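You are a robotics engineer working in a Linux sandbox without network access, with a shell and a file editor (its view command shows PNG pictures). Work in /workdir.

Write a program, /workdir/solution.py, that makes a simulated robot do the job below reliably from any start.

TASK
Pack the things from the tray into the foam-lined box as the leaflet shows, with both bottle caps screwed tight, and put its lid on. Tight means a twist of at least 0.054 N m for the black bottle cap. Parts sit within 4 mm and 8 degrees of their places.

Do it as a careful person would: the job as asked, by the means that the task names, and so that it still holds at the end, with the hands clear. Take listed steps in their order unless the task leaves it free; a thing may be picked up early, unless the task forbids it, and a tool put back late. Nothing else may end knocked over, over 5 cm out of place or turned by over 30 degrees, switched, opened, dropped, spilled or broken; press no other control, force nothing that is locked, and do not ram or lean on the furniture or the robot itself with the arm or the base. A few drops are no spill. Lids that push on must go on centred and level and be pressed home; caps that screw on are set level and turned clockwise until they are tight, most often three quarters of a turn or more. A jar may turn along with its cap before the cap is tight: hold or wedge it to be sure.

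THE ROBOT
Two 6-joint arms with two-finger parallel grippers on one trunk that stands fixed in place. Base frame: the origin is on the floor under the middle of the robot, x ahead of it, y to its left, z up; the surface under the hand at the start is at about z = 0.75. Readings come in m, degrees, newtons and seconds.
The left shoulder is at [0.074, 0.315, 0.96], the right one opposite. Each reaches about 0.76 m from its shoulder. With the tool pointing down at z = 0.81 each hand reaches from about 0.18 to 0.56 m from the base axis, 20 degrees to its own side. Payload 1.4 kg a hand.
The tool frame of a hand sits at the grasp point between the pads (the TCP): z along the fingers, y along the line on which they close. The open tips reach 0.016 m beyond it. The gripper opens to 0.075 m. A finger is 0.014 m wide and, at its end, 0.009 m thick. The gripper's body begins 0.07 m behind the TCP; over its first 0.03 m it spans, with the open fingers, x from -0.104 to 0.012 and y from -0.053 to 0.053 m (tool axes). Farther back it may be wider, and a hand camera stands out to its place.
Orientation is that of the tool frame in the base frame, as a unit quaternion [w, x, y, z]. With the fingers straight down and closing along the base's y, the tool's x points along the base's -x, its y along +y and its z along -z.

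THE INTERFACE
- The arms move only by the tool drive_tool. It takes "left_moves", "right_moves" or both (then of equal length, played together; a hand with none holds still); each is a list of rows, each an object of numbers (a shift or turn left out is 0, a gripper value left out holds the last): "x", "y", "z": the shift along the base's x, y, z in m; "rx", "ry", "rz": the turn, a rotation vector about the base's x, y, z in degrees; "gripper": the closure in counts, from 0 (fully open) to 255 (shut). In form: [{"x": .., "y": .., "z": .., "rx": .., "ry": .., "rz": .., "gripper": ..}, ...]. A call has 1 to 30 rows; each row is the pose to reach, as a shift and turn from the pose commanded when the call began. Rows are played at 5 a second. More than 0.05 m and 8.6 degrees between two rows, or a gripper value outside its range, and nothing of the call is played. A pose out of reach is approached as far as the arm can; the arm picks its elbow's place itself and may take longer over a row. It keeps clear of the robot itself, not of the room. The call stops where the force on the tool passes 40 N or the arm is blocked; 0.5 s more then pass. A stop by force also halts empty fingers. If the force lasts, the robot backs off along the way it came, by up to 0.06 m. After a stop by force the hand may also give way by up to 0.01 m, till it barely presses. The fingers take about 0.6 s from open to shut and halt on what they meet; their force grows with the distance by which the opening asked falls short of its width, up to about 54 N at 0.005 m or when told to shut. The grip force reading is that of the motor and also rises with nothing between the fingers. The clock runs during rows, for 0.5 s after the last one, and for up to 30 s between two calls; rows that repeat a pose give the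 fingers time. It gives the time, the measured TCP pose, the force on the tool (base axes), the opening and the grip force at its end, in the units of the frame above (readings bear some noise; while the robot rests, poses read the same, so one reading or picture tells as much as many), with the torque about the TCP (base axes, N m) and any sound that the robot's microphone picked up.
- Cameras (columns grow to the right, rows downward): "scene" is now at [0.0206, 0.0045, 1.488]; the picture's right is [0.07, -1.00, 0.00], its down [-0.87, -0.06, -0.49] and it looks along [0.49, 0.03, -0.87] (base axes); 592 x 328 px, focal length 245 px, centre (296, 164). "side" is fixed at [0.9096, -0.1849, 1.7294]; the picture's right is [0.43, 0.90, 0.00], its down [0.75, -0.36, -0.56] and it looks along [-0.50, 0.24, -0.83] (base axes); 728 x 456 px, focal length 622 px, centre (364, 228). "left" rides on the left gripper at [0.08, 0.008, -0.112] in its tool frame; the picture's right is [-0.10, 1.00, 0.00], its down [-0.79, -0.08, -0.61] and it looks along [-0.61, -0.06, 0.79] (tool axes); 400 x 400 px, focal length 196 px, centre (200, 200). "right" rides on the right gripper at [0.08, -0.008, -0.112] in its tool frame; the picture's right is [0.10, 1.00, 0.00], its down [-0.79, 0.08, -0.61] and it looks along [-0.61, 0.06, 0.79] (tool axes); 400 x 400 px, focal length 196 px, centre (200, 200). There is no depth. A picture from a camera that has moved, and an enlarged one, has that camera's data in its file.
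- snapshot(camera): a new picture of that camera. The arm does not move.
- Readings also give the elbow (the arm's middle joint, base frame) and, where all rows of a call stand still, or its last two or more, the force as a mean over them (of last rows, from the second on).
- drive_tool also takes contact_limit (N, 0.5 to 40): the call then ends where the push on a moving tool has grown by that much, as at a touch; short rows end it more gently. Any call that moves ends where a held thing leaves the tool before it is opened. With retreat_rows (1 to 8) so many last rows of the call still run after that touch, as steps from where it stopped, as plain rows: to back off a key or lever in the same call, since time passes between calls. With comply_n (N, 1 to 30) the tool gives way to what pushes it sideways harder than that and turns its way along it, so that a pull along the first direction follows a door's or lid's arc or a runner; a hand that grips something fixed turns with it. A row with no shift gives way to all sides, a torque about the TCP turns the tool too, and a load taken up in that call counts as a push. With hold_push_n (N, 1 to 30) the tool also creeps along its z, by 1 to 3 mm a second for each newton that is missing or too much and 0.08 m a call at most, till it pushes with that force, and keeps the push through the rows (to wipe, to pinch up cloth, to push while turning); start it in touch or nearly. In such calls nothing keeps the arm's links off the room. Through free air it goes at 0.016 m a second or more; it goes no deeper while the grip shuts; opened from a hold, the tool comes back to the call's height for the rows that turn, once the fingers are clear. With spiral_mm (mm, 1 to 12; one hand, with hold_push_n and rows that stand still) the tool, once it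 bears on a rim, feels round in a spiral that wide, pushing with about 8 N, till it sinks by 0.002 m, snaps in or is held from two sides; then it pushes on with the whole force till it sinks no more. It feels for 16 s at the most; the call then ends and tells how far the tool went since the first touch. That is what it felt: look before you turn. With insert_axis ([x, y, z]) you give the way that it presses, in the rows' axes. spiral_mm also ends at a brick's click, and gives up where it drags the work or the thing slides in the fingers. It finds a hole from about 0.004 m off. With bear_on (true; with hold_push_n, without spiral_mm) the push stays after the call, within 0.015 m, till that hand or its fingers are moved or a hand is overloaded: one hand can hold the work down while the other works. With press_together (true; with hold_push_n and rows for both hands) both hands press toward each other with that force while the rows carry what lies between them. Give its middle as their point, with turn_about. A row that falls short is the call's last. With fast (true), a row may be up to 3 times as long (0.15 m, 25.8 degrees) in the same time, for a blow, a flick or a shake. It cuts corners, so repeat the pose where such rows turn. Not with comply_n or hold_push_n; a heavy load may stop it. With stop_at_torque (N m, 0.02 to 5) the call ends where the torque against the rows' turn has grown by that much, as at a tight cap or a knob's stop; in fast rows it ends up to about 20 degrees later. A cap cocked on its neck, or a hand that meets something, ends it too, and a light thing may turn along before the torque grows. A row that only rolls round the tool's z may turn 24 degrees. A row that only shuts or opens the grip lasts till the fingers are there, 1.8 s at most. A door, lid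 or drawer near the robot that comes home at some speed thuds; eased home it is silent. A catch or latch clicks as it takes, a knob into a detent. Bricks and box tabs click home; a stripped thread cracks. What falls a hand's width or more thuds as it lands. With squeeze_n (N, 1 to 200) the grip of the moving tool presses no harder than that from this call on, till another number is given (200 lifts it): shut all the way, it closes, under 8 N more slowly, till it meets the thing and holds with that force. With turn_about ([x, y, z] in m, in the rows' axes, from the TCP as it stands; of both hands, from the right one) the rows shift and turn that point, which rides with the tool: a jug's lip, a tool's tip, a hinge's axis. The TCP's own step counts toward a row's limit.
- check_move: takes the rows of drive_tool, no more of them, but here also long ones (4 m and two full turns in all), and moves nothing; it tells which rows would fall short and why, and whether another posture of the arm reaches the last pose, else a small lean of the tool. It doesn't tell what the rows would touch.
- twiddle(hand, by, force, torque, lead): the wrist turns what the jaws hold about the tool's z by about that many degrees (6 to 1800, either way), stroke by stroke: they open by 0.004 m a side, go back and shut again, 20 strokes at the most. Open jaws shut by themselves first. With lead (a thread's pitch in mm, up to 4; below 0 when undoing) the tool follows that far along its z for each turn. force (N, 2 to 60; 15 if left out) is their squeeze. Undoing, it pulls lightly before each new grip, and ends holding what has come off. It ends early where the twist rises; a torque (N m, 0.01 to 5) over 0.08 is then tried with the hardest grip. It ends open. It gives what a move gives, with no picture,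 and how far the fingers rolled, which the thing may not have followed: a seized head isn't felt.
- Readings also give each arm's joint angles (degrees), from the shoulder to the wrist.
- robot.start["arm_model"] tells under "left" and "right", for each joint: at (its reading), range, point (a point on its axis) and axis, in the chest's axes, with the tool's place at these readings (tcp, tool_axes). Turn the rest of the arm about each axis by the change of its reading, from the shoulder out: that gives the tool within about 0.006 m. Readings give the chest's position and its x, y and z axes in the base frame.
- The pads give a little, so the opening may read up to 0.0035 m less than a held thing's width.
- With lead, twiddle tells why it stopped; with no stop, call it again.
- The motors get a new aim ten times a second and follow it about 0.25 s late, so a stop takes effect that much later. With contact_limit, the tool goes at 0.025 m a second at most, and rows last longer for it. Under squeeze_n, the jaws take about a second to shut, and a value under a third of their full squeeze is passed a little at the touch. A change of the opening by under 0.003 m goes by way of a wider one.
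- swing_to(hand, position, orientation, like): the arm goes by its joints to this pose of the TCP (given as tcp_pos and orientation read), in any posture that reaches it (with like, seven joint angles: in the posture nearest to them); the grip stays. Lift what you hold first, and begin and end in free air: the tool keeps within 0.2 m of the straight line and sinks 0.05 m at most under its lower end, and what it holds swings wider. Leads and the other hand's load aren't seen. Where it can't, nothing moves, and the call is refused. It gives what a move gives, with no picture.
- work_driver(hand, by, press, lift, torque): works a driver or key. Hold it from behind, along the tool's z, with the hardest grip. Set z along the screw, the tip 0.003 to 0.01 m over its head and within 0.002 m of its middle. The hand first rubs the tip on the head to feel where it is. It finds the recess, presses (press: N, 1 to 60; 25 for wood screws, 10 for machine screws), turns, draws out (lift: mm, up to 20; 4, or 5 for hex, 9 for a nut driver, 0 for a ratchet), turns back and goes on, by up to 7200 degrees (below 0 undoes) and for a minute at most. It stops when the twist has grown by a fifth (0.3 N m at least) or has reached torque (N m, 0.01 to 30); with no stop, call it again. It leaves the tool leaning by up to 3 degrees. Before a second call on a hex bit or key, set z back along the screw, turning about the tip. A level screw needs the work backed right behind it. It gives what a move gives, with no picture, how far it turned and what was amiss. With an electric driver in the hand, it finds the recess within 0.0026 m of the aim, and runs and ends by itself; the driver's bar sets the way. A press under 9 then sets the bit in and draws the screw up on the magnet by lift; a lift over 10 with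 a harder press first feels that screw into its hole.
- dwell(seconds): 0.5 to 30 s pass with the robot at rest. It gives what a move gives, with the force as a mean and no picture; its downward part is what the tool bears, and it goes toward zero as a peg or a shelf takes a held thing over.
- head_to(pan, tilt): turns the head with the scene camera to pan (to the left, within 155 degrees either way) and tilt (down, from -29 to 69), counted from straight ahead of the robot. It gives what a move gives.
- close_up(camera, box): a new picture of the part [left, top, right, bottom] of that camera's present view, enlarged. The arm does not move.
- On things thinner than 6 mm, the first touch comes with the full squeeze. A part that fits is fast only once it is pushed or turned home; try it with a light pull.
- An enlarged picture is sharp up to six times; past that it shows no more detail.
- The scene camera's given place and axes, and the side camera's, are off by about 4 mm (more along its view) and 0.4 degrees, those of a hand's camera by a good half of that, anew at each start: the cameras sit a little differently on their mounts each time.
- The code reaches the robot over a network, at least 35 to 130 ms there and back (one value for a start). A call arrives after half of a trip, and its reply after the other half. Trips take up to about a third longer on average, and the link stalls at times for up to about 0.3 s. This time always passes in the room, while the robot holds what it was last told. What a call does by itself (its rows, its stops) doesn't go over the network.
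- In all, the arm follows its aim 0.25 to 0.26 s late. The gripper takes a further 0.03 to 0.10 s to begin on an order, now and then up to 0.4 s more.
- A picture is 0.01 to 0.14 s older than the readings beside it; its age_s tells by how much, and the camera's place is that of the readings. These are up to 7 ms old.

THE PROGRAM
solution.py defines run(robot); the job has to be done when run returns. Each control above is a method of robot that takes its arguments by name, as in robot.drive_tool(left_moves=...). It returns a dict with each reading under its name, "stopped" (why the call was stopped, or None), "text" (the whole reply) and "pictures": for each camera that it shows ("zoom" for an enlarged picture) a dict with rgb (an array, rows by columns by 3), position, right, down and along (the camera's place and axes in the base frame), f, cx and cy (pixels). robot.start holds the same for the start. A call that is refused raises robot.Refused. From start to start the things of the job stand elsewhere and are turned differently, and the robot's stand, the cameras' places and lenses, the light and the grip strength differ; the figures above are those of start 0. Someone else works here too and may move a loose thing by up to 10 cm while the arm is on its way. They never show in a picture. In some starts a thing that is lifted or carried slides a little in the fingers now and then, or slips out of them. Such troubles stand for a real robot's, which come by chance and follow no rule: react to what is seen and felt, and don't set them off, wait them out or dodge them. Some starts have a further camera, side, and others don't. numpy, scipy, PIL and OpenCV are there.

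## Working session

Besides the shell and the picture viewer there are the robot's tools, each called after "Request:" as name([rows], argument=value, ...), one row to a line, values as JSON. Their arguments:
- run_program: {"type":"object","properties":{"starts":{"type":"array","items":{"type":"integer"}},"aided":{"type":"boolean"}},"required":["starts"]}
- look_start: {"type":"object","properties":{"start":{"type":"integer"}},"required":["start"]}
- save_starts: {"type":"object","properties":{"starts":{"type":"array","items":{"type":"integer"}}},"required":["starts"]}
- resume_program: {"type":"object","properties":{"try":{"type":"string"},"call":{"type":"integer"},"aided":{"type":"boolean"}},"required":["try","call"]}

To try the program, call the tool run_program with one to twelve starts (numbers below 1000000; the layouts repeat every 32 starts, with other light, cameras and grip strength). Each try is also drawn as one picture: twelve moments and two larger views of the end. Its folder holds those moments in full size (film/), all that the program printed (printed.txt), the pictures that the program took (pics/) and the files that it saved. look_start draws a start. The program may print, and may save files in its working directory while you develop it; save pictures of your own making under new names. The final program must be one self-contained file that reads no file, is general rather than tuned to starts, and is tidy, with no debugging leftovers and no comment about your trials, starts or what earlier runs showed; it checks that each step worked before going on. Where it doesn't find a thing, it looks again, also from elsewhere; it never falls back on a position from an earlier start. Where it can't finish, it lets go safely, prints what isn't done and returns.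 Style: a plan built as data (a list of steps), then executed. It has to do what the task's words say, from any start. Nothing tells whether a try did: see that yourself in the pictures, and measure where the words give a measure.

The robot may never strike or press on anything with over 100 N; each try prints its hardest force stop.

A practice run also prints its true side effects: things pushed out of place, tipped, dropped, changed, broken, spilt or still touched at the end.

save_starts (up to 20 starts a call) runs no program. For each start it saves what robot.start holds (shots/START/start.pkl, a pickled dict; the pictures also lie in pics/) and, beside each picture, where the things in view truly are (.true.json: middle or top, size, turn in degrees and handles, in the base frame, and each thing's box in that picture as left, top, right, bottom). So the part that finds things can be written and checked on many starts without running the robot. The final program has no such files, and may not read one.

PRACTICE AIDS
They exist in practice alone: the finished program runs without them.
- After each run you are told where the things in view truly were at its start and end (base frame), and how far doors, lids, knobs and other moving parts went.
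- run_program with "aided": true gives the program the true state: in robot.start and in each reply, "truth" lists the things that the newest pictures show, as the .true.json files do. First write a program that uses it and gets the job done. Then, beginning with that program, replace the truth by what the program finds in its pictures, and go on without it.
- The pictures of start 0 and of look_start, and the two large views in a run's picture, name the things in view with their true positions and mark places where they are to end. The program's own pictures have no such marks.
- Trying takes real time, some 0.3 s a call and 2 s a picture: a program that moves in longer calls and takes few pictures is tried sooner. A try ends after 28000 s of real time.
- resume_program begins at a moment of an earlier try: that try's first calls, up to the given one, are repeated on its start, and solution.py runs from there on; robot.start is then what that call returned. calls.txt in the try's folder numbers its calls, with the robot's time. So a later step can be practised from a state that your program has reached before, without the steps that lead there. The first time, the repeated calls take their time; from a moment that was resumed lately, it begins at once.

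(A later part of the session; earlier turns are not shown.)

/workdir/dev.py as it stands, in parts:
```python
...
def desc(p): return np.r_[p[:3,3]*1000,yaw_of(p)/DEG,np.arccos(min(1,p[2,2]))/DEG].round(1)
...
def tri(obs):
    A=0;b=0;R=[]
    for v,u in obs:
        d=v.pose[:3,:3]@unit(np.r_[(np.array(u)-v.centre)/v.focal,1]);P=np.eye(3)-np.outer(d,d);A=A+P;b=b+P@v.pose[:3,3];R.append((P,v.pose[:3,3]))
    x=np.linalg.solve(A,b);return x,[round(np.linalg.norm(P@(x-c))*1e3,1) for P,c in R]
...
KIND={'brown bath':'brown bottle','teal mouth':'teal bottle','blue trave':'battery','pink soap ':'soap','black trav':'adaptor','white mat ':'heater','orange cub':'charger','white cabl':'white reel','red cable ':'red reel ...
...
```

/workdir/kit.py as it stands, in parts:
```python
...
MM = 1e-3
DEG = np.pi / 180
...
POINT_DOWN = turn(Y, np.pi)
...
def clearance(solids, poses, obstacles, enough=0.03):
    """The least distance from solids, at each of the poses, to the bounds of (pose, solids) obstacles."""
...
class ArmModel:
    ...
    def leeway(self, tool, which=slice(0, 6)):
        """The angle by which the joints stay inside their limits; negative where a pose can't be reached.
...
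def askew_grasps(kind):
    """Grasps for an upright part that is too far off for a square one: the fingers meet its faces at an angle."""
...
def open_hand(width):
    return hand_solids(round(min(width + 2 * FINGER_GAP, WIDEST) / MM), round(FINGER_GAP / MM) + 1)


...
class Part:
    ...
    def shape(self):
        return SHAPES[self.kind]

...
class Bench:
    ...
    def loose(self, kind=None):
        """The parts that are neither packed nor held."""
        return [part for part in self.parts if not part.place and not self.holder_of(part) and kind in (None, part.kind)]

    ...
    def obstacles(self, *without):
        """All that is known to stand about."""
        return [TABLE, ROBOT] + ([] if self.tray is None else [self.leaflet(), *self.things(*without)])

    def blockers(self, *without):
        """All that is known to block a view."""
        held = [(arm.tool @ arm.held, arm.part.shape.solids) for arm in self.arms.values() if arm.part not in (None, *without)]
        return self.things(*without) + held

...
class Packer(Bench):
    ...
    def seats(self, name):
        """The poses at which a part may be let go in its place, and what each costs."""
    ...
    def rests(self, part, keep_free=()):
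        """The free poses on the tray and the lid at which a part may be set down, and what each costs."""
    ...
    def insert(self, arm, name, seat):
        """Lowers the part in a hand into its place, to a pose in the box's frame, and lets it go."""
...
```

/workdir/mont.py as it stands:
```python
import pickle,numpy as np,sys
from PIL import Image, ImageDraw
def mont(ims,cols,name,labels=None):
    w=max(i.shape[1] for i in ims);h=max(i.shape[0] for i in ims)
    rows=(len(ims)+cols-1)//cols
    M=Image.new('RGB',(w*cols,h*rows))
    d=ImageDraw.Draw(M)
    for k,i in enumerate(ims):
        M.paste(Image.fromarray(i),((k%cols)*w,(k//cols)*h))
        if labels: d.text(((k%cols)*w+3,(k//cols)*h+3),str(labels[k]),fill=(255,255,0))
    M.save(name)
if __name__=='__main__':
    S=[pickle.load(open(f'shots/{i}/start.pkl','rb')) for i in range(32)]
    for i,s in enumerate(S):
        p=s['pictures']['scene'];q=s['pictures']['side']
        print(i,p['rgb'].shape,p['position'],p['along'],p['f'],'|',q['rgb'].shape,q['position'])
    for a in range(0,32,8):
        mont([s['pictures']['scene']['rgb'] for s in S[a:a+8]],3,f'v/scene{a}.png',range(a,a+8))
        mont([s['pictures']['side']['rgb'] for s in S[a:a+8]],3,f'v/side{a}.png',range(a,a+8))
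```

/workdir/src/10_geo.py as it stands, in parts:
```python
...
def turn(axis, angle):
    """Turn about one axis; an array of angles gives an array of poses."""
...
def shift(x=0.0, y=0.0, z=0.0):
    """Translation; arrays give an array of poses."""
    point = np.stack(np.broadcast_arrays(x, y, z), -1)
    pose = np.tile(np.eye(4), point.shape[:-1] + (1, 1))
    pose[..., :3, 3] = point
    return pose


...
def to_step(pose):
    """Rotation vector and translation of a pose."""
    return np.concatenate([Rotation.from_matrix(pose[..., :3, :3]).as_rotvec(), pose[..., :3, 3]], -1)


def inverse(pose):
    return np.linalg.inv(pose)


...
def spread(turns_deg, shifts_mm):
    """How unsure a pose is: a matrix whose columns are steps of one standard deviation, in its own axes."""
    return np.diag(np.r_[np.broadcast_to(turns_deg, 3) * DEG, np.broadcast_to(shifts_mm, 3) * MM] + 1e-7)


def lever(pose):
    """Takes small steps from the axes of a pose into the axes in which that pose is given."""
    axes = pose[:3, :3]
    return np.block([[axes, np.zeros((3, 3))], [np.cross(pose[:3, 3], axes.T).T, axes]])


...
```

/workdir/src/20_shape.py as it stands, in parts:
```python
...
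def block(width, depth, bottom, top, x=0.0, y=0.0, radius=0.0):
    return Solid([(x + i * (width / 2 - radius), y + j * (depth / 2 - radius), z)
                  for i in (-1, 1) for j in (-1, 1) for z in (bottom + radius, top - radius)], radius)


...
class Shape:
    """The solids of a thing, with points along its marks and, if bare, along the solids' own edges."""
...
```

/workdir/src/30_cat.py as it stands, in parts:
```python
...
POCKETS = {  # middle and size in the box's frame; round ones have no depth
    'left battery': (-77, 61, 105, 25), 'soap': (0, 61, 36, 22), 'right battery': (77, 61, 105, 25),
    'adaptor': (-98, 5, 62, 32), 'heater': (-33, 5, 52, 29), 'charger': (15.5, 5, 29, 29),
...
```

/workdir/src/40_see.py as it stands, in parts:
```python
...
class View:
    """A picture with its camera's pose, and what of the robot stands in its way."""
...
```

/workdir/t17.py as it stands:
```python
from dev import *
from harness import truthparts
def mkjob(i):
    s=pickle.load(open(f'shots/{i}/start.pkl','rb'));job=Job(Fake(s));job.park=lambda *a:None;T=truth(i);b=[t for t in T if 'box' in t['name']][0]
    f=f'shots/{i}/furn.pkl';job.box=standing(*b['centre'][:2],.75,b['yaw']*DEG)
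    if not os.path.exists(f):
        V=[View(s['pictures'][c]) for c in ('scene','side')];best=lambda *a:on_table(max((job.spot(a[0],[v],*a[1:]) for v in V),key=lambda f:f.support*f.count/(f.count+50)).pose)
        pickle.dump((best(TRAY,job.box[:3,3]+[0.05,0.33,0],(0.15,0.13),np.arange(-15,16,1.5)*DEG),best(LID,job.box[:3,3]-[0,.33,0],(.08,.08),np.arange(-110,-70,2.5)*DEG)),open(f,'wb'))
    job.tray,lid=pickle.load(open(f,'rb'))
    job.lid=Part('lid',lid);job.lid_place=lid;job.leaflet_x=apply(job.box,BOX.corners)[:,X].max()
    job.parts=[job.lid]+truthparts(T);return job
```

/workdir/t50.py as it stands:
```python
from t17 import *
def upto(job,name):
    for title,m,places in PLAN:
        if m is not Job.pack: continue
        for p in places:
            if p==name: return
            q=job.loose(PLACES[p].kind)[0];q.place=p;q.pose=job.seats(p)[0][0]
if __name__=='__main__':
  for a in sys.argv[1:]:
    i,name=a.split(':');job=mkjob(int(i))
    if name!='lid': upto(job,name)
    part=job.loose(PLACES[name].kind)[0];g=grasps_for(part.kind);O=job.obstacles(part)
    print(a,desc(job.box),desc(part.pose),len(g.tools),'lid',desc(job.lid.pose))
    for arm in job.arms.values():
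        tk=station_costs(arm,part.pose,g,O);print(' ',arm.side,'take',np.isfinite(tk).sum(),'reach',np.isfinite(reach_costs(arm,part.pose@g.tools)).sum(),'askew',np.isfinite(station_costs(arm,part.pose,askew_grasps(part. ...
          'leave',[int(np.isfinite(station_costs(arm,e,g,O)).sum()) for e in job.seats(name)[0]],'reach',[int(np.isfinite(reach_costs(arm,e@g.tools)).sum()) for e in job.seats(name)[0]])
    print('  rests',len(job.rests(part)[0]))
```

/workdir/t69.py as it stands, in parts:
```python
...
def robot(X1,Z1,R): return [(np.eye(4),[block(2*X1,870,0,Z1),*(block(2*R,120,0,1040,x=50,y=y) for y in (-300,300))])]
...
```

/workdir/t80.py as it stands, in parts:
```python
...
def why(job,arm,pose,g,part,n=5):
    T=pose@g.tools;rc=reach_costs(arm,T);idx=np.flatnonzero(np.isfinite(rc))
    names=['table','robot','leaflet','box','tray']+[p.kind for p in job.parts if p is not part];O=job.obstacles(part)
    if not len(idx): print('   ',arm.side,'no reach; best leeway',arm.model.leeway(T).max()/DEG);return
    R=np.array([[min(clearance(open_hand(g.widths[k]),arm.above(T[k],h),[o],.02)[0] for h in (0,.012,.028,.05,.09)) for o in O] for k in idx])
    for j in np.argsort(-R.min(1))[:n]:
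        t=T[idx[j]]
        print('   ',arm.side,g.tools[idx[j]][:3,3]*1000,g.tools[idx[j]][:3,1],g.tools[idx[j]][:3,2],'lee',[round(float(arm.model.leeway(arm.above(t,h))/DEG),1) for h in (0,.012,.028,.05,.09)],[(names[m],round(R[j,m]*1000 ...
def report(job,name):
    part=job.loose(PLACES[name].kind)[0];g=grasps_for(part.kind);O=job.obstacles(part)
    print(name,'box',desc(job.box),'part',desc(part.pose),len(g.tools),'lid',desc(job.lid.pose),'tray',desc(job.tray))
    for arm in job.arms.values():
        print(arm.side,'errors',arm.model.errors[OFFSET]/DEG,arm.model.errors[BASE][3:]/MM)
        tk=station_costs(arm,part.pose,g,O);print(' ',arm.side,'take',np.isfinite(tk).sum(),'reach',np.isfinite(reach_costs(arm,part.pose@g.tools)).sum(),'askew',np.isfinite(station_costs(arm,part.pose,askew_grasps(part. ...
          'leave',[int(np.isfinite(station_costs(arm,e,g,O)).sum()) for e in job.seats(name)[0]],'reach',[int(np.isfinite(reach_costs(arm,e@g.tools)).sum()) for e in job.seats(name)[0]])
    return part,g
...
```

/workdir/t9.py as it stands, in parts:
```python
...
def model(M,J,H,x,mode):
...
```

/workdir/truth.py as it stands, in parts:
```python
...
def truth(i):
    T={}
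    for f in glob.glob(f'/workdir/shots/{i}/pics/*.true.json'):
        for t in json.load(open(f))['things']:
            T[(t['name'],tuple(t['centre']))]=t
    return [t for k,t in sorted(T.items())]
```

View /workdir/v/a.png

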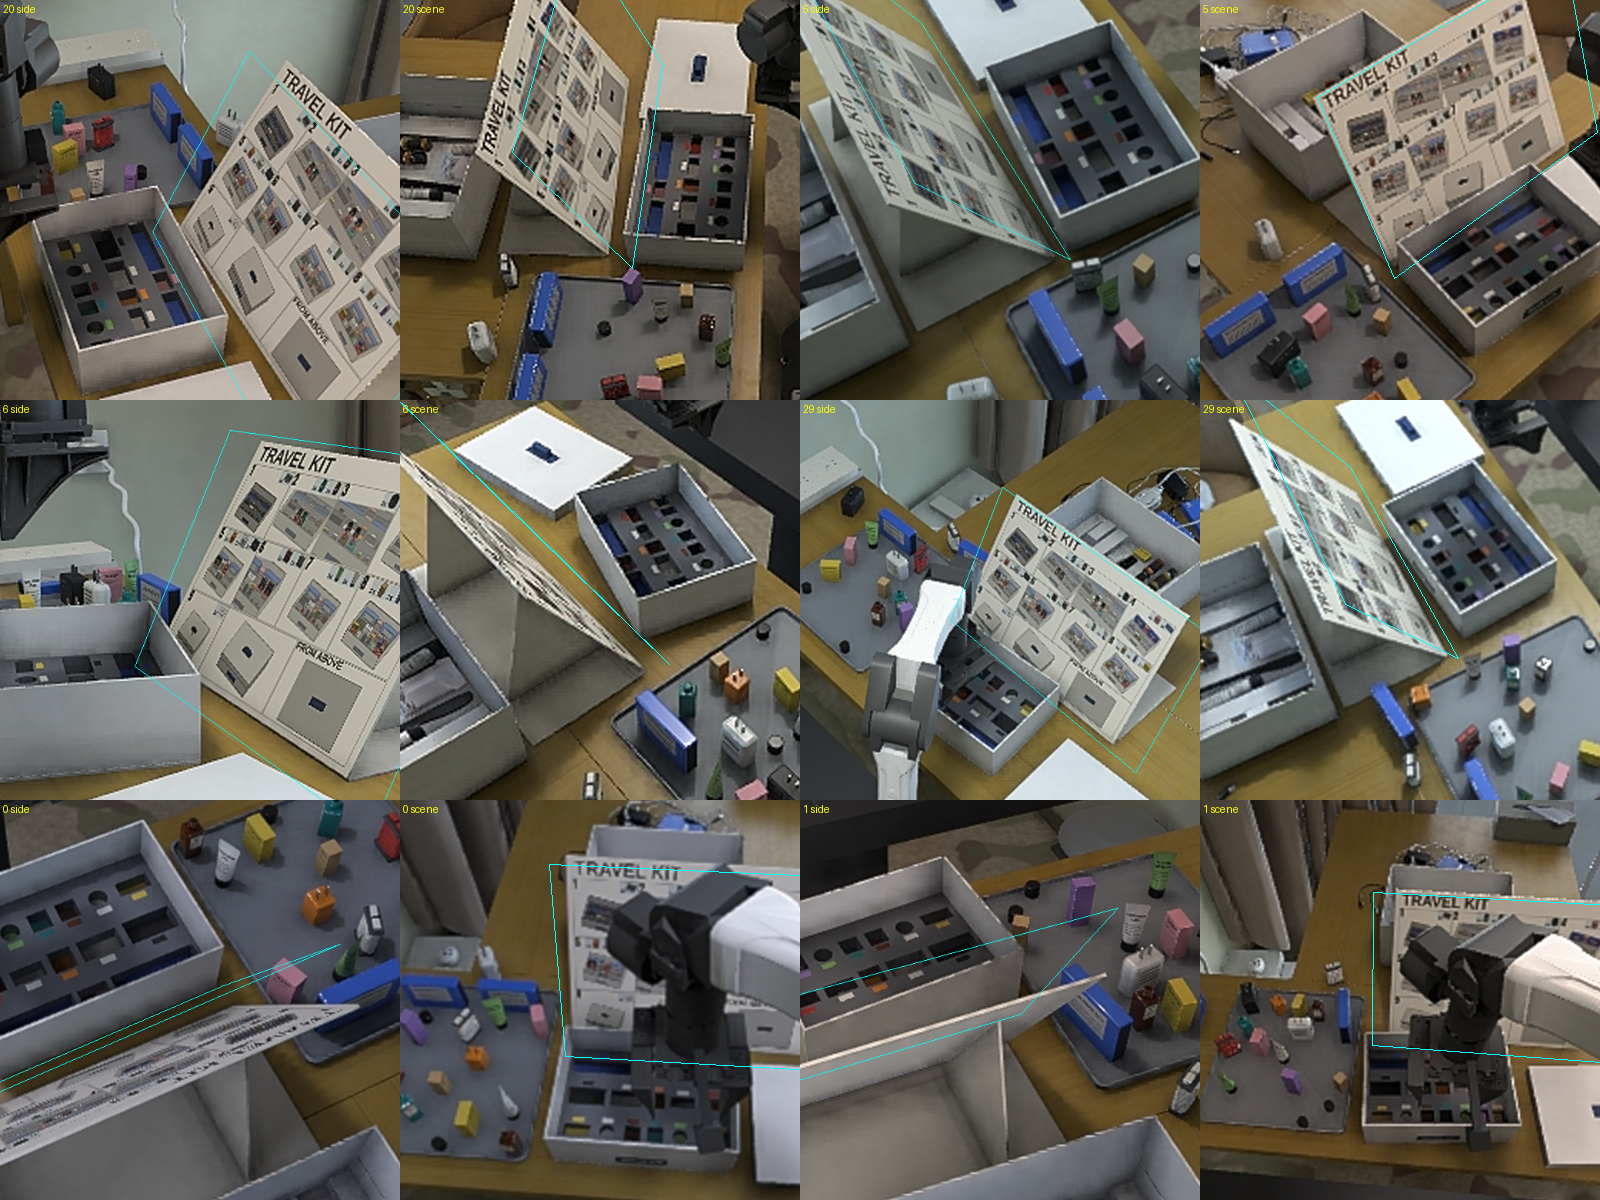

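```bash
cd /workdir; cat > t82.py <<'E'
from t17 import *
ims=[];lab=[]
for i in map(int,sys.argv[1:]):
    job=mkjob(i);s=job.robot.start
    for c in ('side','scene'):
        v=View(s['pictures'][c]);im=cv2.resize(v.rgb,None,fx=800/v.rgb.shape[1],fy=800/v.rgb.shape[1],interpolation=cv2.INTER_CUBIC);print(i,c,v.rgb.shape,800/v.rgb.shape[1])
        ims.append(np.pad(im,((0,510-len(im)),(0,0),(0,0))));lab.append(f'{i} {c}')
mont(ims,2,'v/a.png',lab)
E
python t82.py 29 6
```

```text
29 side (456, 728, 3) 1.098901098901099
29 scene (328, 592, 3) 1.3513513513513513
6 side (456, 728, 3) 1.098901098901099
6 scene (328, 592, 3) 1.3513513513513513
```

View /workdir/v/a.png

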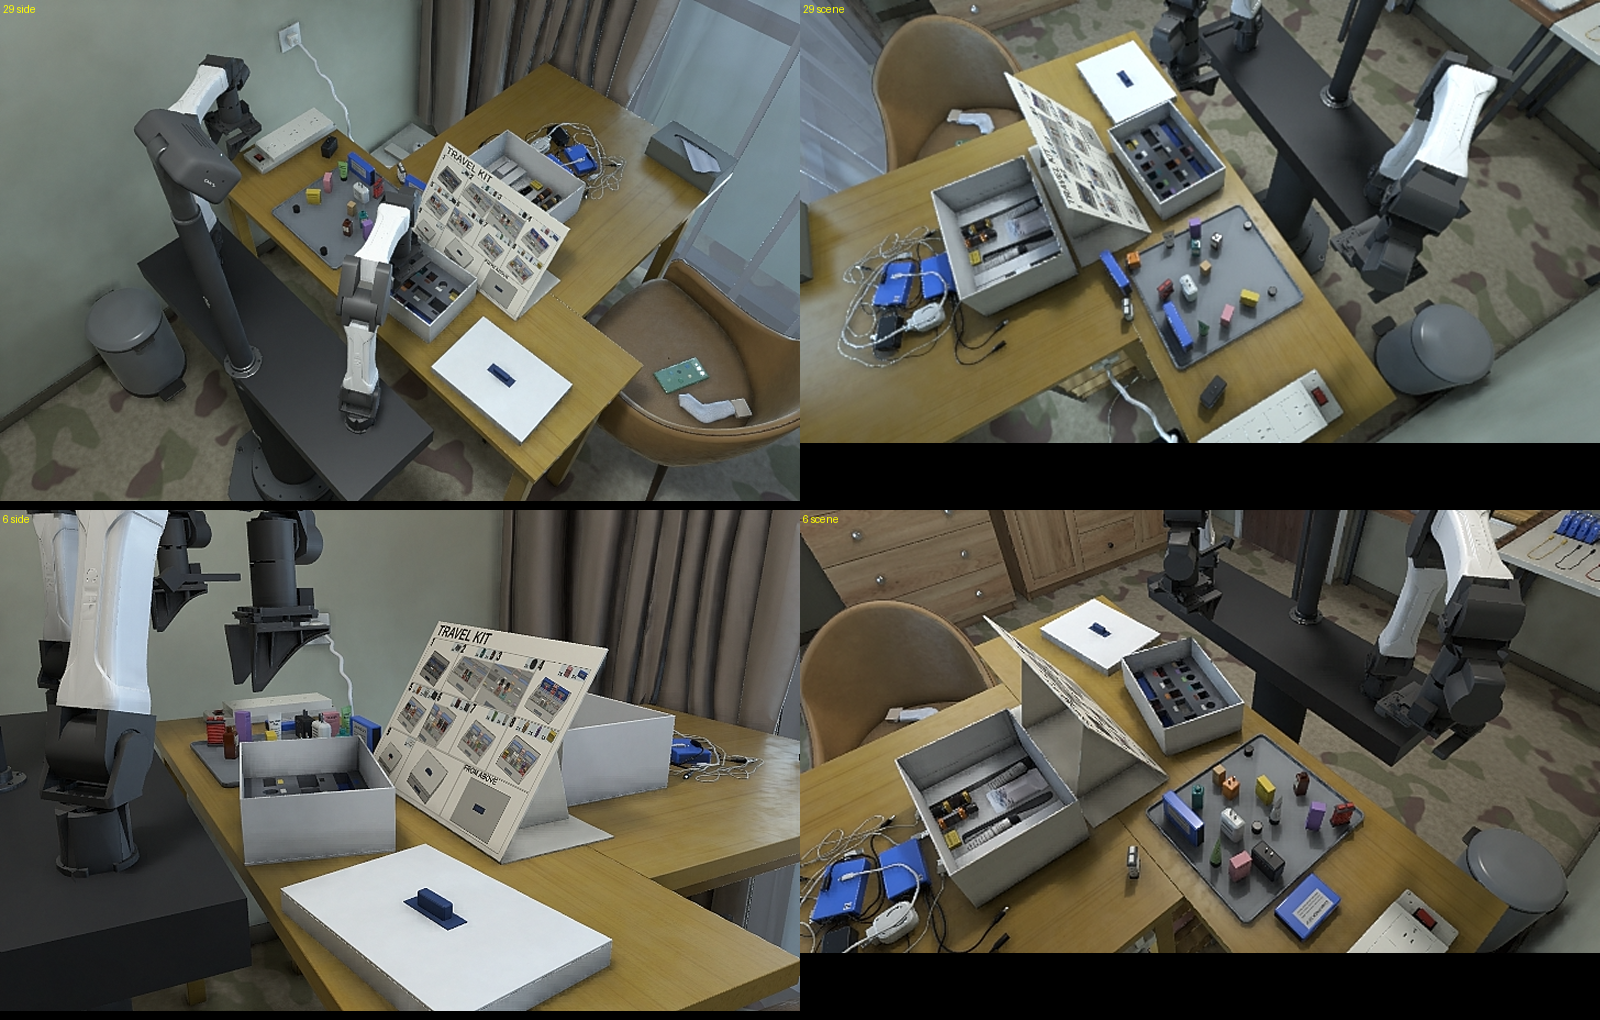

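```bash
cd /workdir; cat > t83.py <<'E'
from t17 import *
for i,pts in ((29,dict(TL=((445,143),(1061,185)),TR=((571,229),(1005,73)))),(6,dict(TL=((440,621-510),(1088,723-510)),TR=((607,647-510),(984,617-510))))):
    job=mkjob(i);s=job.robot.start;V=[View(s['pictures'][c]) for c in ('side','scene')]
    for k,(a,b) in pts.items():
        p,e=tri([(V[0],np.array(a)/1.0989-.5),(V[1],(np.array(b)-[800,0])/1.35135-.5)]);print(i,k,p,e,p-job.tray[:3,3])
    for v,u in ((V[0],np.array((515,320) if i==29 else (499,863-510))/1.0989-.5),(V[1],(np.array((1151,233) if i==29 else (1167,777-510))-[800,0])/1.35135-.5)):
        d=v.pose[:3,:3]@np.r_[(u-v.centre)/v.focal,1];p=v.pose[:3,3]+d*(0.752-v.pose[2,3])/d[2];print(' foot',p,p-job.tray[:3,3])
E
python t83.py
```

```text
29 TL [0.7   0.051 1.043] [np.float64(14.0), np.float64(14.0)] [ 0.203 -0.215  0.293]
29 TR [ 0.719 -0.345  1.009] [np.float64(0.4), np.float64(0.4)] [ 0.222 -0.612  0.259]
 foot [ 0.566 -0.342  0.752] [ 0.069 -0.609  0.002]
 foot [0.568 0.075 0.752] [ 0.071 -0.191  0.002]
6 TL [0.671 0.128 1.026] [np.float64(4.6), np.float64(4.6)] [ 0.219 -0.187  0.276]
6 TR [ 0.68  -0.276  1.025] [np.float64(2.7), np.float64(2.7)] [ 0.228 -0.591  0.275]
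 foot [ 0.528 -0.27   0.752] [ 0.076 -0.586  0.002]
 foot [0.526 0.118 0.752] [ 0.074 -0.197  0.002]
```

```bash
cd /workdir; cat > t84.py <<'E'
from t17 import *
def mk(W,H): return Shape([block(3,W,0,H,x=1.5)],spacing=8)
R=[]
for i in range(32):
    job=mkjob(i);s=job.robot.start;V=[View(s['pictures'][c]) for c in ('side','scene')]
    best=[]
    for W,H in ((400,300),(410,300),(420,297),(400,310),(390,300),(420,310)):
        sh=mk(W,H);p0=job.tray@shift(.072,-.395,0.001)@turn(Y,30*DEG)
        f=fit(sh,p0,V,lever(turn(Y,-30*DEG))@spread((.2,1.5,1.5),(10,10,1.5)),job.blockers(),grain=1*MM)
        best.append((f.support,W,H,f))
    s_,W,H,f=max(best,key=lambda b:b[0]);st=to_step(inverse(shift(*job.tray[:3,3]))@f.pose)
    print(i,[round(b[0],2) for b in best],f.count,(st[3:]/MM).round(0),(st[:3]/DEG).round(1),'box',((f.pose-job.box)[:2,3]/MM).round(),'tray',desc(job.tray))
E
python t84.py
```

```text
0 [np.float64(0.71), np.float64(0.74), np.float64(0.76), np.float64(0.69), np.float64(0.76), np.float64(0.72)] 374 [  82. -396.    3.] [ 0.4 25.9 -0.8] box [149. -68.] tray [447.  364.1 750.   -0.4   0. ]
1 [np.float64(0.8), np.float64(0.74), np.float64(0.82), np.float64(0.63), np.float64(0.77), np.float64(0.65)] 434 [  78. -423.    3.] [ 0.2 28.8  0.3] box [ 151. -105.] tray [447.3 265.4 750.   -1.2   0. ]
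2 [np.float64(0.8), np.float64(0.83), np.float64(0.82), np.float64(0.9), np.float64(0.76), np.float64(0.91)] 346 [  56. -398.    0.] [-0.1 30.7  0.2] box [120. -69.] tray [540.6 218.4 750.    0.2   0. ]
3 [np.float64(0.82), np.float64(0.83), np.float64(0.83), np.float64(0.77), np.float64(0.82), np.float64(0.79)] 486 [  71. -410.    3.] [ 0.1 29.7 -0.4] box [152. -81.] tray [514.  177.  750.    0.2   0. ]
4 [np.float64(0.84), np.float64(0.87), np.float64(0.79), np.float64(0.73), np.float64(0.79), np.float64(0.78)] 435 [  71. -398.    4.] [ 0.  30.5 -0.2] box [162. -75.] tray [494.7 214.8 750.   -0.3   0. ]
5 [np.float64(0.76), np.float64(0.75), np.float64(0.77), np.float64(0.75), np.float64(0.73), np.float64(0.81)] 471 [  69. -399.   -1.] [-0.1 29.3  0.3] box [121. -75.] tray [544.5 173.8 750.   -0.9   0. ]
6 [np.float64(0.78), np.float64(0.77), np.float64(0.73), np.float64(0.8), np.float64(0.79), np.float64(0.83)] 383 [  71. -379.    3.] [ 0.  29.7  0.6] box [165. -30.] tray [452.4 315.2 750.   -1.9   0. ]
7 [np.float64(0.77), np.float64(0.71), np.float64(0.69), np.float64(0.78), np.float64(0.69), np.float64(0.82)] 503 [  65. -396.    2.] [-0.2 29.8 -0.3] box [155. -67.] tray [503.2 268.8 750.    0.7   0. ]
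8 [np.float64(0.78), np.float64(0.79), np.float64(0.77), np.float64(0.82), np.float64(0.83), np.float64(0.87)] 358 [  69. -417.   -0.] [ 0.  30.2 -0.1] box [ 129. -100.] tray [443.8 369.6 750.    1.2   0. ]
9 [np.float64(0.74), np.float64(0.73), np.float64(0.79), np.float64(0.82), np.float64(0.79), np.float64(0.83)] 354 [  55. -421.    2.] [ 0.5 28.7 -1.3] box [ 140. -109.] tray [449.8 218.7 750.   -1.9   0. ]
10 [np.float64(0.73), np.float64(0.73), np.float64(0.7), np.float64(0.71), np.float64(0.74), np.float64(0.72)] 391 [  79. -381.    3.] [ 0.  29.4  0.3] box [150. -66.] tray [444.6 166.5 750.    0.5   0. ]
11 [np.float64(0.76), np.float64(0.76), np.float64(0.72), np.float64(0.91), np.float64(0.82), np.float64(0.91)] 411 [  56. -406.    4.] [ 0.1 31.5  0.1] box [124. -30.] tray [507.3 170.5 750.    0.2   0. ]
12 [np.float64(0.81), np.float64(0.8), np.float64(0.72), np.float64(0.78), np.float64(0.81), np.float64(0.79)] 360 [  74. -393.    4.] [ 0.3 28.6 -0.6] box [146. -82.] tray [389.9 212.8 750.    1.5   0. ]
13 [np.float64(0.86), np.float64(0.87), np.float64(0.86), np.float64(0.81), np.float64(0.86), np.float64(0.85)] 384 [  72. -400.    1.] [ 0.1 30.  -0.6] box [131. -81.] tray [447.3 264.4 750.   -2.6   0. ]
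14 [np.float64(0.76), np.float64(0.68), np.float64(0.68), np.float64(0.76), np.float64(0.65), np.float64(0.79)] 454 [  59. -407.   -0.] [-0.6 29.6  2. ] box [139. -84.] tray [393.7 264.  750.    0.2   0. ]
15 [np.float64(0.87), np.float64(0.86), np.float64(0.82), np.float64(0.77), np.float64(0.87), np.float64(0.82)] 377 [  58. -391.    2.] [-0.2 29.1  1. ] box [143. -79.] tray [447.3 266.1 750.    0.3   0. ]
16 [np.float64(0.72), np.float64(0.72), np.float64(0.72), np.float64(0.74), np.float64(0.73), np.float64(0.84)] 461 [  53. -397.    2.] [ 0.4 29.6 -1.1] box [137. -86.] tray [500.  369.  750.   -0.1   0. ]
17 [np.float64(0.8), np.float64(0.77), np.float64(0.78), np.float64(0.86), np.float64(0.8), np.float64(0.84)] 343 [  72. -384.   -0.] [-0.  30.2  0.4] box [121. -67.] tray [399.4 256.6 750.    0.5   0. ]
18 [np.float64(0.66), np.float64(0.66), np.float64(0.75), np.float64(0.68), np.float64(0.7), np.float64(0.74)] 406 [  76. -390.    3.] [ 0.1 29.5 -0. ] box [134. -70.] tray [444.6 260.8 750.    0.    0. ]
19 [np.float64(0.76), np.float64(0.78), np.float64(0.81), np.float64(0.77), np.float64(0.74), np.float64(0.9)] 515 [  63. -399.   -1.] [-0.2 30.1  0.7] box [134. -67.] tray [488.3 267.3 750.    0.3   0. ]
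20 [np.float64(0.84), np.float64(0.76), np.float64(0.78), np.float64(0.82), np.float64(0.82), np.float64(0.78)] 528 [  67. -407.    2.] [-0.5 30.5  2. ] box [158. -83.] tray [551.4 316.2 750.   -1.1   0. ]
21 [np.float64(0.69), np.float64(0.64), np.float64(0.61), np.float64(0.63), np.float64(0.64), np.float64(0.61)] 425 [  61. -428.    1.] [ 0.3 30.4 -1. ] box [ 124. -104.] tray [399.4 323.1 750.   -1.9   0. ]
22 [np.float64(0.84), np.float64(0.8), np.float64(0.73), np.float64(0.82), np.float64(0.8), np.float64(0.76)] 432 [  69. -388.    2.] [ 0. 30.  0.] box [122. -80.] tray [407.4 316.1 750.    1.7   0. ]
23 [np.float64(0.8), np.float64(0.86), np.float64(0.79), np.float64(0.76), np.float64(0.78), np.float64(0.82)] 514 [  55. -404.    4.] [ 0.6 30.5 -2.2] box [142. -80.] tray [445.8 265.2 750.   -0.3   0. ]
24 [np.float64(0.76), np.float64(0.78), np.float64(0.72), np.float64(0.72), np.float64(0.74), np.float64(0.8)] 464 [  75. -403.    3.] [ 0.3 28.5 -0.7] box [114. -84.] tray [491.3 358.6 750.    1.6   0. ]
25 [np.float64(0.73), np.float64(0.75), np.float64(0.72), np.float64(0.8), np.float64(0.73), np.float64(0.88)] 377 [  55. -391.    0.] [-0.4 29.8  1.8] box [123. -58.] tray [448.  266.2 750.    0.1   0. ]
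26 [np.float64(0.73), np.float64(0.78), np.float64(0.77), np.float64(0.77), np.float64(0.71), np.float64(0.85)] 402 [  57. -393.   -1.] [-0.  30.5 -0.2] box [144. -65.] tray [405.3 211.1 750.   -0.3   0. ]
27 [np.float64(0.7), np.float64(0.69), np.float64(0.69), np.float64(0.8), np.float64(0.68), np.float64(0.83)] 487 [  61. -412.    2.] [-0.8 27.9  3. ] box [145. -94.] tray [500.  210.8 750.    0.9   0. ]
28 [np.float64(0.71), np.float64(0.76), np.float64(0.69), np.float64(0.78), np.float64(0.67), np.float64(0.85)] 424 [  57. -401.    2.] [ 0.  29.8  0. ] box [140. -88.] tray [496.9 362.3 750.    0.    0. ]
29 [np.float64(0.85), np.float64(0.86), np.float64(0.91), np.float64(0.77), np.float64(0.86), np.float64(0.82)] 503 [  68. -400.    3.] [-0.  31.   0.2] box [124. -50.] tray [497.  266.6 750.    2.1   0. ]
30 [np.float64(0.6), np.float64(0.68), np.float64(0.64), np.float64(0.69), np.float64(0.63), np.float64(0.61)] 462 [  63. -416.    1.] [-0.2 29.   1.2] box [ 149. -101.] tray [543.2 268.2 750.   -0.3   0. ]
31 [np.float64(0.84), np.float64(0.89), np.float64(0.85), np.float64(0.77), np.float64(0.85), np.float64(0.74)] 360 [  70. -380.    3.] [-0.1 29.8  0.4] box [157. -50.] tray [457.7 215.8 750.    0.4   0. ]
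```

```bash
cd /workdir; cat > t85.py <<'E'
from t80 import *
from t17 import mkjob
from t50 import upto
job=mkjob(5);upto(job,'heater');part,g=report(job,'heater')
why(job,job.arms['left'],part.pose,g,part);why(job,job.arms['left'],part.pose,askew_grasps(part.kind),part)
job=mkjob(6);upto(job,'left battery');print([desc(p.pose) for p in job.loose('battery')])
q=[p for p in job.loose('battery') if p.pose[2,2]>.9][0];q.place='left battery';q.pose=job.seats('left battery')[0][0]
part,g=report(job,'right battery')
why(job,job.arms['left'],part.pose,g,part)
poses,prices=job.rests(part);print(len(poses),[(abs(poses[:,2,k])>.9).sum() for k in range(3)])
E
python t85.py; python - <<'E'
import sys;sys.path.insert(0,'/workdir')
from dev import *
for i in range(32):
    for t in truth(i):
        if t['name'][:10] in KIND and (t['tilt']>20 or t['centre'][0]>0.69 or t['foot_top_z'][0]<0.7525): print(i,t['name'],np.round(t['centre'],3),round(t['yaw']),round(t['tilt']),'r=%.3f'%np.hypot(t['centre'][0]-.06,t['centre'][1]-.3))
E
```

```text
heater box [ 493. -150.  750.  -95.    0.] part [787. 105. 750. 162.   0.] 480 lid [ 481.5 -466.7  750.   -90.7    0. ] tray [544.5 173.8 750.   -0.9   0. ]
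left errors [0. 0. 0. 0. 0. 0.] [0. 0. 0.]
  left take 0 reach 4 askew 0 1 leave [5, 5, 3, 3] reach [30, 30, 28, 28]
right errors [0. 0. 0. 0. 0. 0.] [0. 0. 0.]
  right take 0 reach 0 askew 0 0 leave [22, 22, 26, 26] reach [75, 75, 75, 75]
    left [29.557  0.    48.365] [ 0. -1.  0.] [-0.966  0.    -0.259] lee [11.6, 12.0, 12.4, 12.6, 12.3] [('tray', np.float64(-24.3)), ('table', np.float64(-20.3)), ('leaflet', np.float64(20.0))]
    left [12.557  0.    42.365] [ 0. -1.  0.] [-0.966  0.    -0.259] lee [4.5, 5.2, 5.9, 6.3, 6.1] [('tray', np.float64(-30.3)), ('table', np.float64(-26.3)), ('leaflet', np.float64(20.0))]
    left [19.693  0.    41.329] [ 0. -1.  0.] [-0.966  0.    -0.259] lee [7.7, 8.2, 8.8, 9.2, 9.0] [('tray', np.float64(-31.3)), ('table', np.float64(-27.3)), ('leaflet', np.float64(20.0))]
    left [ 9.659  0.    39.588] [ 0. -1.  0.] [-0.966  0.    -0.259] lee [2.8, 3.6, 4.4, 5.0, 4.8] [('tray', np.float64(-33.1)), ('table', np.float64(-29.1)), ('leaflet', np.float64(20.0))]
    left [19.087  3.677 43.118] [-0.198 -0.74   0.643] [-0.92  -0.086 -0.383] lee [1.9, 3.5, 4.0, 3.1, 3.4] [('tray', np.float64(1.3)), ('table', np.float64(5.3)), ('leaflet', np.float64(13.0))]
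[array([ 512.2,  478. ,  761.5, -178. ,   90. ]), array([573., 245., 754., -90.,   0.])]
right battery box [ 359.  -34.  750. -104.    0.] part [ 512.2  478.   761.5 -178.    90. ] 464 lid [ 369.3 -404.7  750.   -80.     0. ] tray [452.4 315.2 750.   -1.9   0. ]
left errors [0. 0. 0. 0. 0. 0.] [0. 0. 0.]
  left take 0 reach 25 askew 0 0 leave [0, 0, 1, 1, 13, 13, 17, 17] reach [26, 26, 26, 26, 25, 25, 28, 28]
right errors [0. 0. 0. 0. 0. 0.] [0. 0. 0.]
  right take 0 reach 0 askew 0 0 leave [0, 0, 3, 3, 20, 20, 21, 21] reach [42, 42, 42, 42, 41, 41, 42, 42]
    left [ 2.588  9.659 33.   ] [0. 0. 1.] [-0.259 -0.966  0.   ] lee [18.7, 18.3, 17.7, 16.5, 13.6] [('tray', np.float64(1.1)), ('table', np.float64(3.3)), ('adaptor', np.float64(10.4))]
    left [ 3.365 12.557 33.   ] [0. 0. 1.] [-0.259 -0.966  0.   ] lee [18.8, 18.4, 17.7, 16.5, 13.5] [('tray', np.float64(1.1)), ('table', np.float64(6.2)), ('adaptor', np.float64(10.4))]
    left [ 5.    8.66 33.  ] [0. 0. 1.] [-0.5   -0.866  0.   ] lee [31.0, 30.8, 30.4, 29.6, 27.6] [('tray', np.float64(1.1)), ('table', np.float64(2.0)), ('adaptor', np.float64(10.4))]
    left [ 6.5   11.258 33.   ] [0. 0. 1.] [-0.5   -0.866  0.   ] lee [31.2, 31.0, 30.5, 29.7, 27.7] [('tray', np.float64(1.1)), ('table', np.float64(4.6)), ('adaptor', np.float64(10.4))]
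    left [ 1.553  5.796 33.   ] [0. 0. 1.] [-0.259 -0.966  0.   ] lee [18.6, 18.2, 17.6, 16.5, 13.6] [('table', np.float64(-0.5)), ('tray', np.float64(-0.3)), ('adaptor', np.float64(10.4))]
802 [np.int64(646), np.int64(34), np.int64(122)]
0 black travel adaptor [0.499 0.549 0.781] 159 0 r=0.505
0 white mat heater [0.652 0.357 0.786] -157 0 r=0.595
1 blue travel battery [0.519 0.492 0.783] 7 0 r=0.498
1 white cable reel [0.66  0.195 0.78 ] 118 0 r=0.609
2 white mat heater [0.766 0.169 0.786] -51 0 r=0.718
3 black travel adaptor [0.558 0.394 0.781] 164 0 r=0.507
3 blue travel battery [0.695 0.138 0.783] -79 0 r=0.655
4 blue travel battery [0.704 0.18  0.783] -76 0 r=0.655
5 white mat heater [0.787 0.105 0.786] 162 0 r=0.753
6 blue travel battery [0.511 0.511 0.761] -178 90 r=0.498
6 white cable reel [0.698 0.255 0.78 ] -129 0 r=0.640
7 blue travel battery [0.618 0.433 0.783] -5 0 r=0.574
7 white mat heater [0.71  0.29  0.786] -68 0 r=0.650
8 blue travel battery [0.571 0.565 0.783] 8 0 r=0.576
8 white cable reel [0.669 0.226 0.78 ] -10 0 r=0.613
8 white mat heater [0.656 0.321 0.786] -88 0 r=0.596
9 white mat heater [0.658 0.112 0.786] -163 0 r=0.627
10 black travel adaptor [0.487 0.382 0.781] -130 0 r=0.435
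10 white cable reel [0.66  0.082 0.78 ] 30 0 r=0.638
11 white mat heater [0.711 0.131 0.786] 94 0 r=0.673
12 white mat heater [0.613 0.166 0.786] -32 0 r=0.569
13 blue travel battery [0.663 0.155 0.783] -88 0 r=0.620
13 white cable reel [0.664 0.266 0.78 ] 57 0 r=0.605
14 blue travel battery [0.454 0.432 0.783] 177 0 r=0.416
14 blue travel battery [0.616 0.154 0.783] -101 0 r=0.575
15 blue travel battery [0.659 0.211 0.783] 105 0 r=0.606
16 black travel adaptor [0.563 0.563 0.781] -26 0 r=0.568
16 white cable reel [0.75  0.284 0.78 ] 34 0 r=0.690
17 black travel adaptor [0.51  0.481 0.781] -1 0 r=0.485
17 white cable reel [0.595 0.147 0.78 ] -174 0 r=0.556
17 white mat heater [0.615 0.265 0.786] -170 0 r=0.556
18 blue travel battery [0.558 0.472 0.783] 10 0 r=0.527
18 white cable reel [0.652 0.161 0.78 ] 124 0 r=0.608
19 black travel adaptor [0.606 0.469 0.781] -16 0 r=0.572
19 blue travel battery [0.695 0.329 0.783] -85 0 r=0.636
19 white cable reel [0.712 0.241 0.78 ] 106 0 r=0.655
20 black travel adaptor [0.6   0.545 0.781] 105 0 r=0.593
20 white cable reel [0.753 0.175 0.78 ] -75 0 r=0.704
20 white mat heater [0.766 0.303 0.786] -64 0 r=0.706
22 white mat heater [0.604 0.221 0.786] -75 0 r=0.550
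23 blue travel battery [0.532 0.463 0.783] -159 0 r=0.499
23 white cable reel [0.66  0.234 0.78 ] -44 0 r=0.604
24 blue travel battery [0.707 0.288 0.783] -97 0 r=0.647
25 blue travel battery [0.628 0.376 0.783] 92 0 r=0.573
25 white cable reel [0.634 0.273 0.78 ] -75 0 r=0.575
26 white mat heater [0.606 0.199 0.786] -135 0 r=0.555
27 black travel adaptor [0.591 0.411 0.781] -3 0 r=0.542
28 black travel adaptor [0.615 0.573 0.781] 99 0 r=0.619
28 white mat heater [0.719 0.292 0.786] 49 0 r=0.659
29 black travel adaptor [0.621 0.488 0.781] -159 0 r=0.592
29 blue travel battery [0.692 0.148 0.783] 96 0 r=0.650
29 white cable reel [0.705 0.242 0.78 ] -112 0 r=0.648
30 blue travel battery [0.759 0.284 0.783] 123 0 r=0.699
30 white cable reel [0.77  0.171 0.78 ] -1 0 r=0.722
31 blue travel battery [0.502 0.41  0.783] -161 0 r=0.455
```

```bash
cd /workdir; cat > t86.py <<'E'
from t80 import *
from t17 import mkjob
from t50 import upto
job=mkjob(5);upto(job,'heater');part=job.loose('heater')[0];arm=job.arms['left'];O=[o for k,o in enumerate(job.obstacles(part)) if k!=2]
for s in (55,60,62.5,65,67.5,70,72.5):
    row=[]
    for ix,iz,depth in ((14,14,7),(10,10,4),(8,8,3),(8,5,3),(6,6,3),(6,3,3),(18.6,-8,4)):
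        t=shift(*(np.array([25-ix,0,56-iz])*MM))@turn(Y,s*DEG)@turn(Z,np.pi)@POINT_DOWN@shift(z=(depth-16)*MM)
        T=part.pose@t
        row.append('%5.1f/%5.1f'%(arm.model.leeway(T)/DEG,clearance(open_hand(.027),T,O,.03)[0]/MM))
    print(s,(T[2,0]).round(2),*row)
E
python t86.py; grep -n "heater" runs/034_start130/log.txt | head; sed -n '/heater heater left askew/,+22p' runs/034_start130/log.txt | cut -c1-220
```

```text
55 -0.82 -57.3/ 23.2 -57.3/ 28.9 -57.3/ 30.0 -57.3/ 30.0 -57.3/ 30.0 -57.3/ 30.0 -57.3/ 30.0
60 -0.87 -57.3/  9.9 -57.3/ 15.4 -57.3/ 17.9 -57.3/ 20.9 -57.3/ 19.9 -57.3/ 22.9 -57.3/ 30.0
62.5 -0.89 -57.3/  3.3  -3.5/  8.7  -0.5/ 11.2  -0.5/ 14.2   1.0/ 13.2   1.1/ 16.2 -57.3/ 26.7
65 -0.91  -4.4/ -3.2   2.0/  2.1   3.7/  4.5   3.8/  7.5   4.8/  6.5   4.8/  9.5 -57.3/ 20.1
67.5 -0.92   1.1/ -9.6   5.1/ -4.5   6.5/ -2.1   6.6/  0.9   7.4/ -0.1   7.5/  2.9   0.5/ 13.5
70 -0.94   4.1/-16.0   7.4/-10.9   8.7/ -8.6   8.8/ -5.6   9.5/ -6.6   9.5/ -3.6   3.9/  7.1
72.5 -0.95   6.2/-22.2   9.2/-17.3  10.4/-15.0  10.4/-12.0  11.1/-13.0  11.2/-10.0   6.3/  0.7
28:[84 177s 25c] seek heater True 1.02 [0.762 0.166 0.75 ] 1.0
462:[892 1529s 159c] heater heater left askew cost 9.3 slant 62 tilt 20 [22.74   4.152 46.906] [ 0.243 -0.908  0.342]
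508:[955 1608s 163c] TROUBLE pack the plugs Trouble('the heater does not go into its place') enter:1903<insert:1910<deliver:1789<pack:1760<attempt:2175
520:[1012 1734s 173c] heater heater left final cost 3.8 slant 30 tilt -0 [15.5    0.    46.794] [ 0. -1.  0.]
537:[1039 1770s 174c]  seated heater 0.91 0.76 118 [-0.2 0.5 -0.5 | 0.1 -0.5 0.0] [0.7 -0.5 3.6 | -0.4 2.3 0.2]
835:[1533 2558s 324c]  inspect heater 0.77 760 [-0.8 0.2 1.6 | -0.1 -0.0 0.5]
[892 1529s 159c] heater heater left askew cost 9.3 slant 62 tilt 20 [22.74   4.152 46.906] [ 0.243 -0.908  0.342]
[895 1542s 160c]  sight 0.78 165 [0.9 -0.9 -1.9 | 0.1 0.0 1.0]
[896 1542s 160c]  around box 0.0 0
[900 1545s 160c]  sight 0.75 136 [-0.9 1.1 -0.3 | 0.2 -0.0 1.0]
[901 1547s 160c]  down [-0.1 0.6 -0.9 | -0.0 0.3 -0.1] [-1.7  1.   0.8]
[902 1547s 160c]  last sight 0.7 153 [-0.0 -0.0 0.4 | 0.1 -0.0 0.0]
[903 1548s 160c]  grip 0.0259 0.04 [-6.7 3.6 0.6 | -0.7 -1.5 0.3] [0.4 0.2 1. ]
[906 1551s 160c]  hold 0.58 0.71 90 [0.1 0.2 0.1 | 0.8 -0.1 -0.1] [-0.4 0.3 -6.3 | 0.3 -2.9 0.3] 1
[906 1551s 160c]  opening 0.0259
[906 1551s 162c]  replanned True 4.558342331243381
[909 1561s 162c]  hold 0.72 0.78 99 [-0.2 -0.3 -0.4 | 0.0 0.1 0.3] [2.1 -0.5 -1.7 | -0.2 -2.3 0.0] 1
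[909 1561s 162c]  box 0.87 636 [-0.0 0.3 0.4 | 0.2 0.0 -0.2]
[912 1565s 162c]  hold 0.51 0.65 44 [0.0 0.0 -0.9 | -0.0 -0.1 -0.1] [-3.5 0.1 -1.1 | 0.1 2.8 -0.1] 1
[912 1565s 163c]  hold 0.65 0.65 55 [-0.0 0.0 0.0 | -0.0 0.0 -0.0] [-0.0 0.0 0.0 | -0.0 0.0 -0.0] 21
[912 1565s 163c]  box 0.0 0 [-0.0 -0.0 0.0 | 0.0 0.0 0.0]
[915 1570s 163c]  at [-0.2 1.4 4.2 | 0.4 -0.1 -0.1]
[916 1571s 163c]  in [-3.2 -0.0 -1.7 | 0.0 0.7 -0.3] [-0.6  0.9  2.1]
[917 1571s 163c]  box 0.0 0 [-0.0 -0.0 0.0 | 0.0 0.0 0.0]
[917 1571s 163c]  rests 0.0 0 [-3.2 -0.0 -0.0 | 0.0 0.7 -0.3] [0.0 -0.0 0.0 | -0.0 -0.0 -0.0]
[920 1575s 163c]  in [-0.3 -0.3 -0.0 | 0.1 0.4 0.2] [-0.6  0.8  2. ]
[921 1575s 163c]  box 0.0 0 [-0.0 -0.0 0.0 | 0.0 0.0 0.0]
[921 1575s 163c]  rests 0.0 0 [-0.3 -0.3 0.0 | 0.1 0.4 0.2] [0.0 -0.0 -0.0 | -0.0 -0.0 0.0]
[924 1579s 163c]  in [-1.2 -0.6 -0.0 | -0.5 0.4 -0.1] [-1.   1.3  3.1]
```

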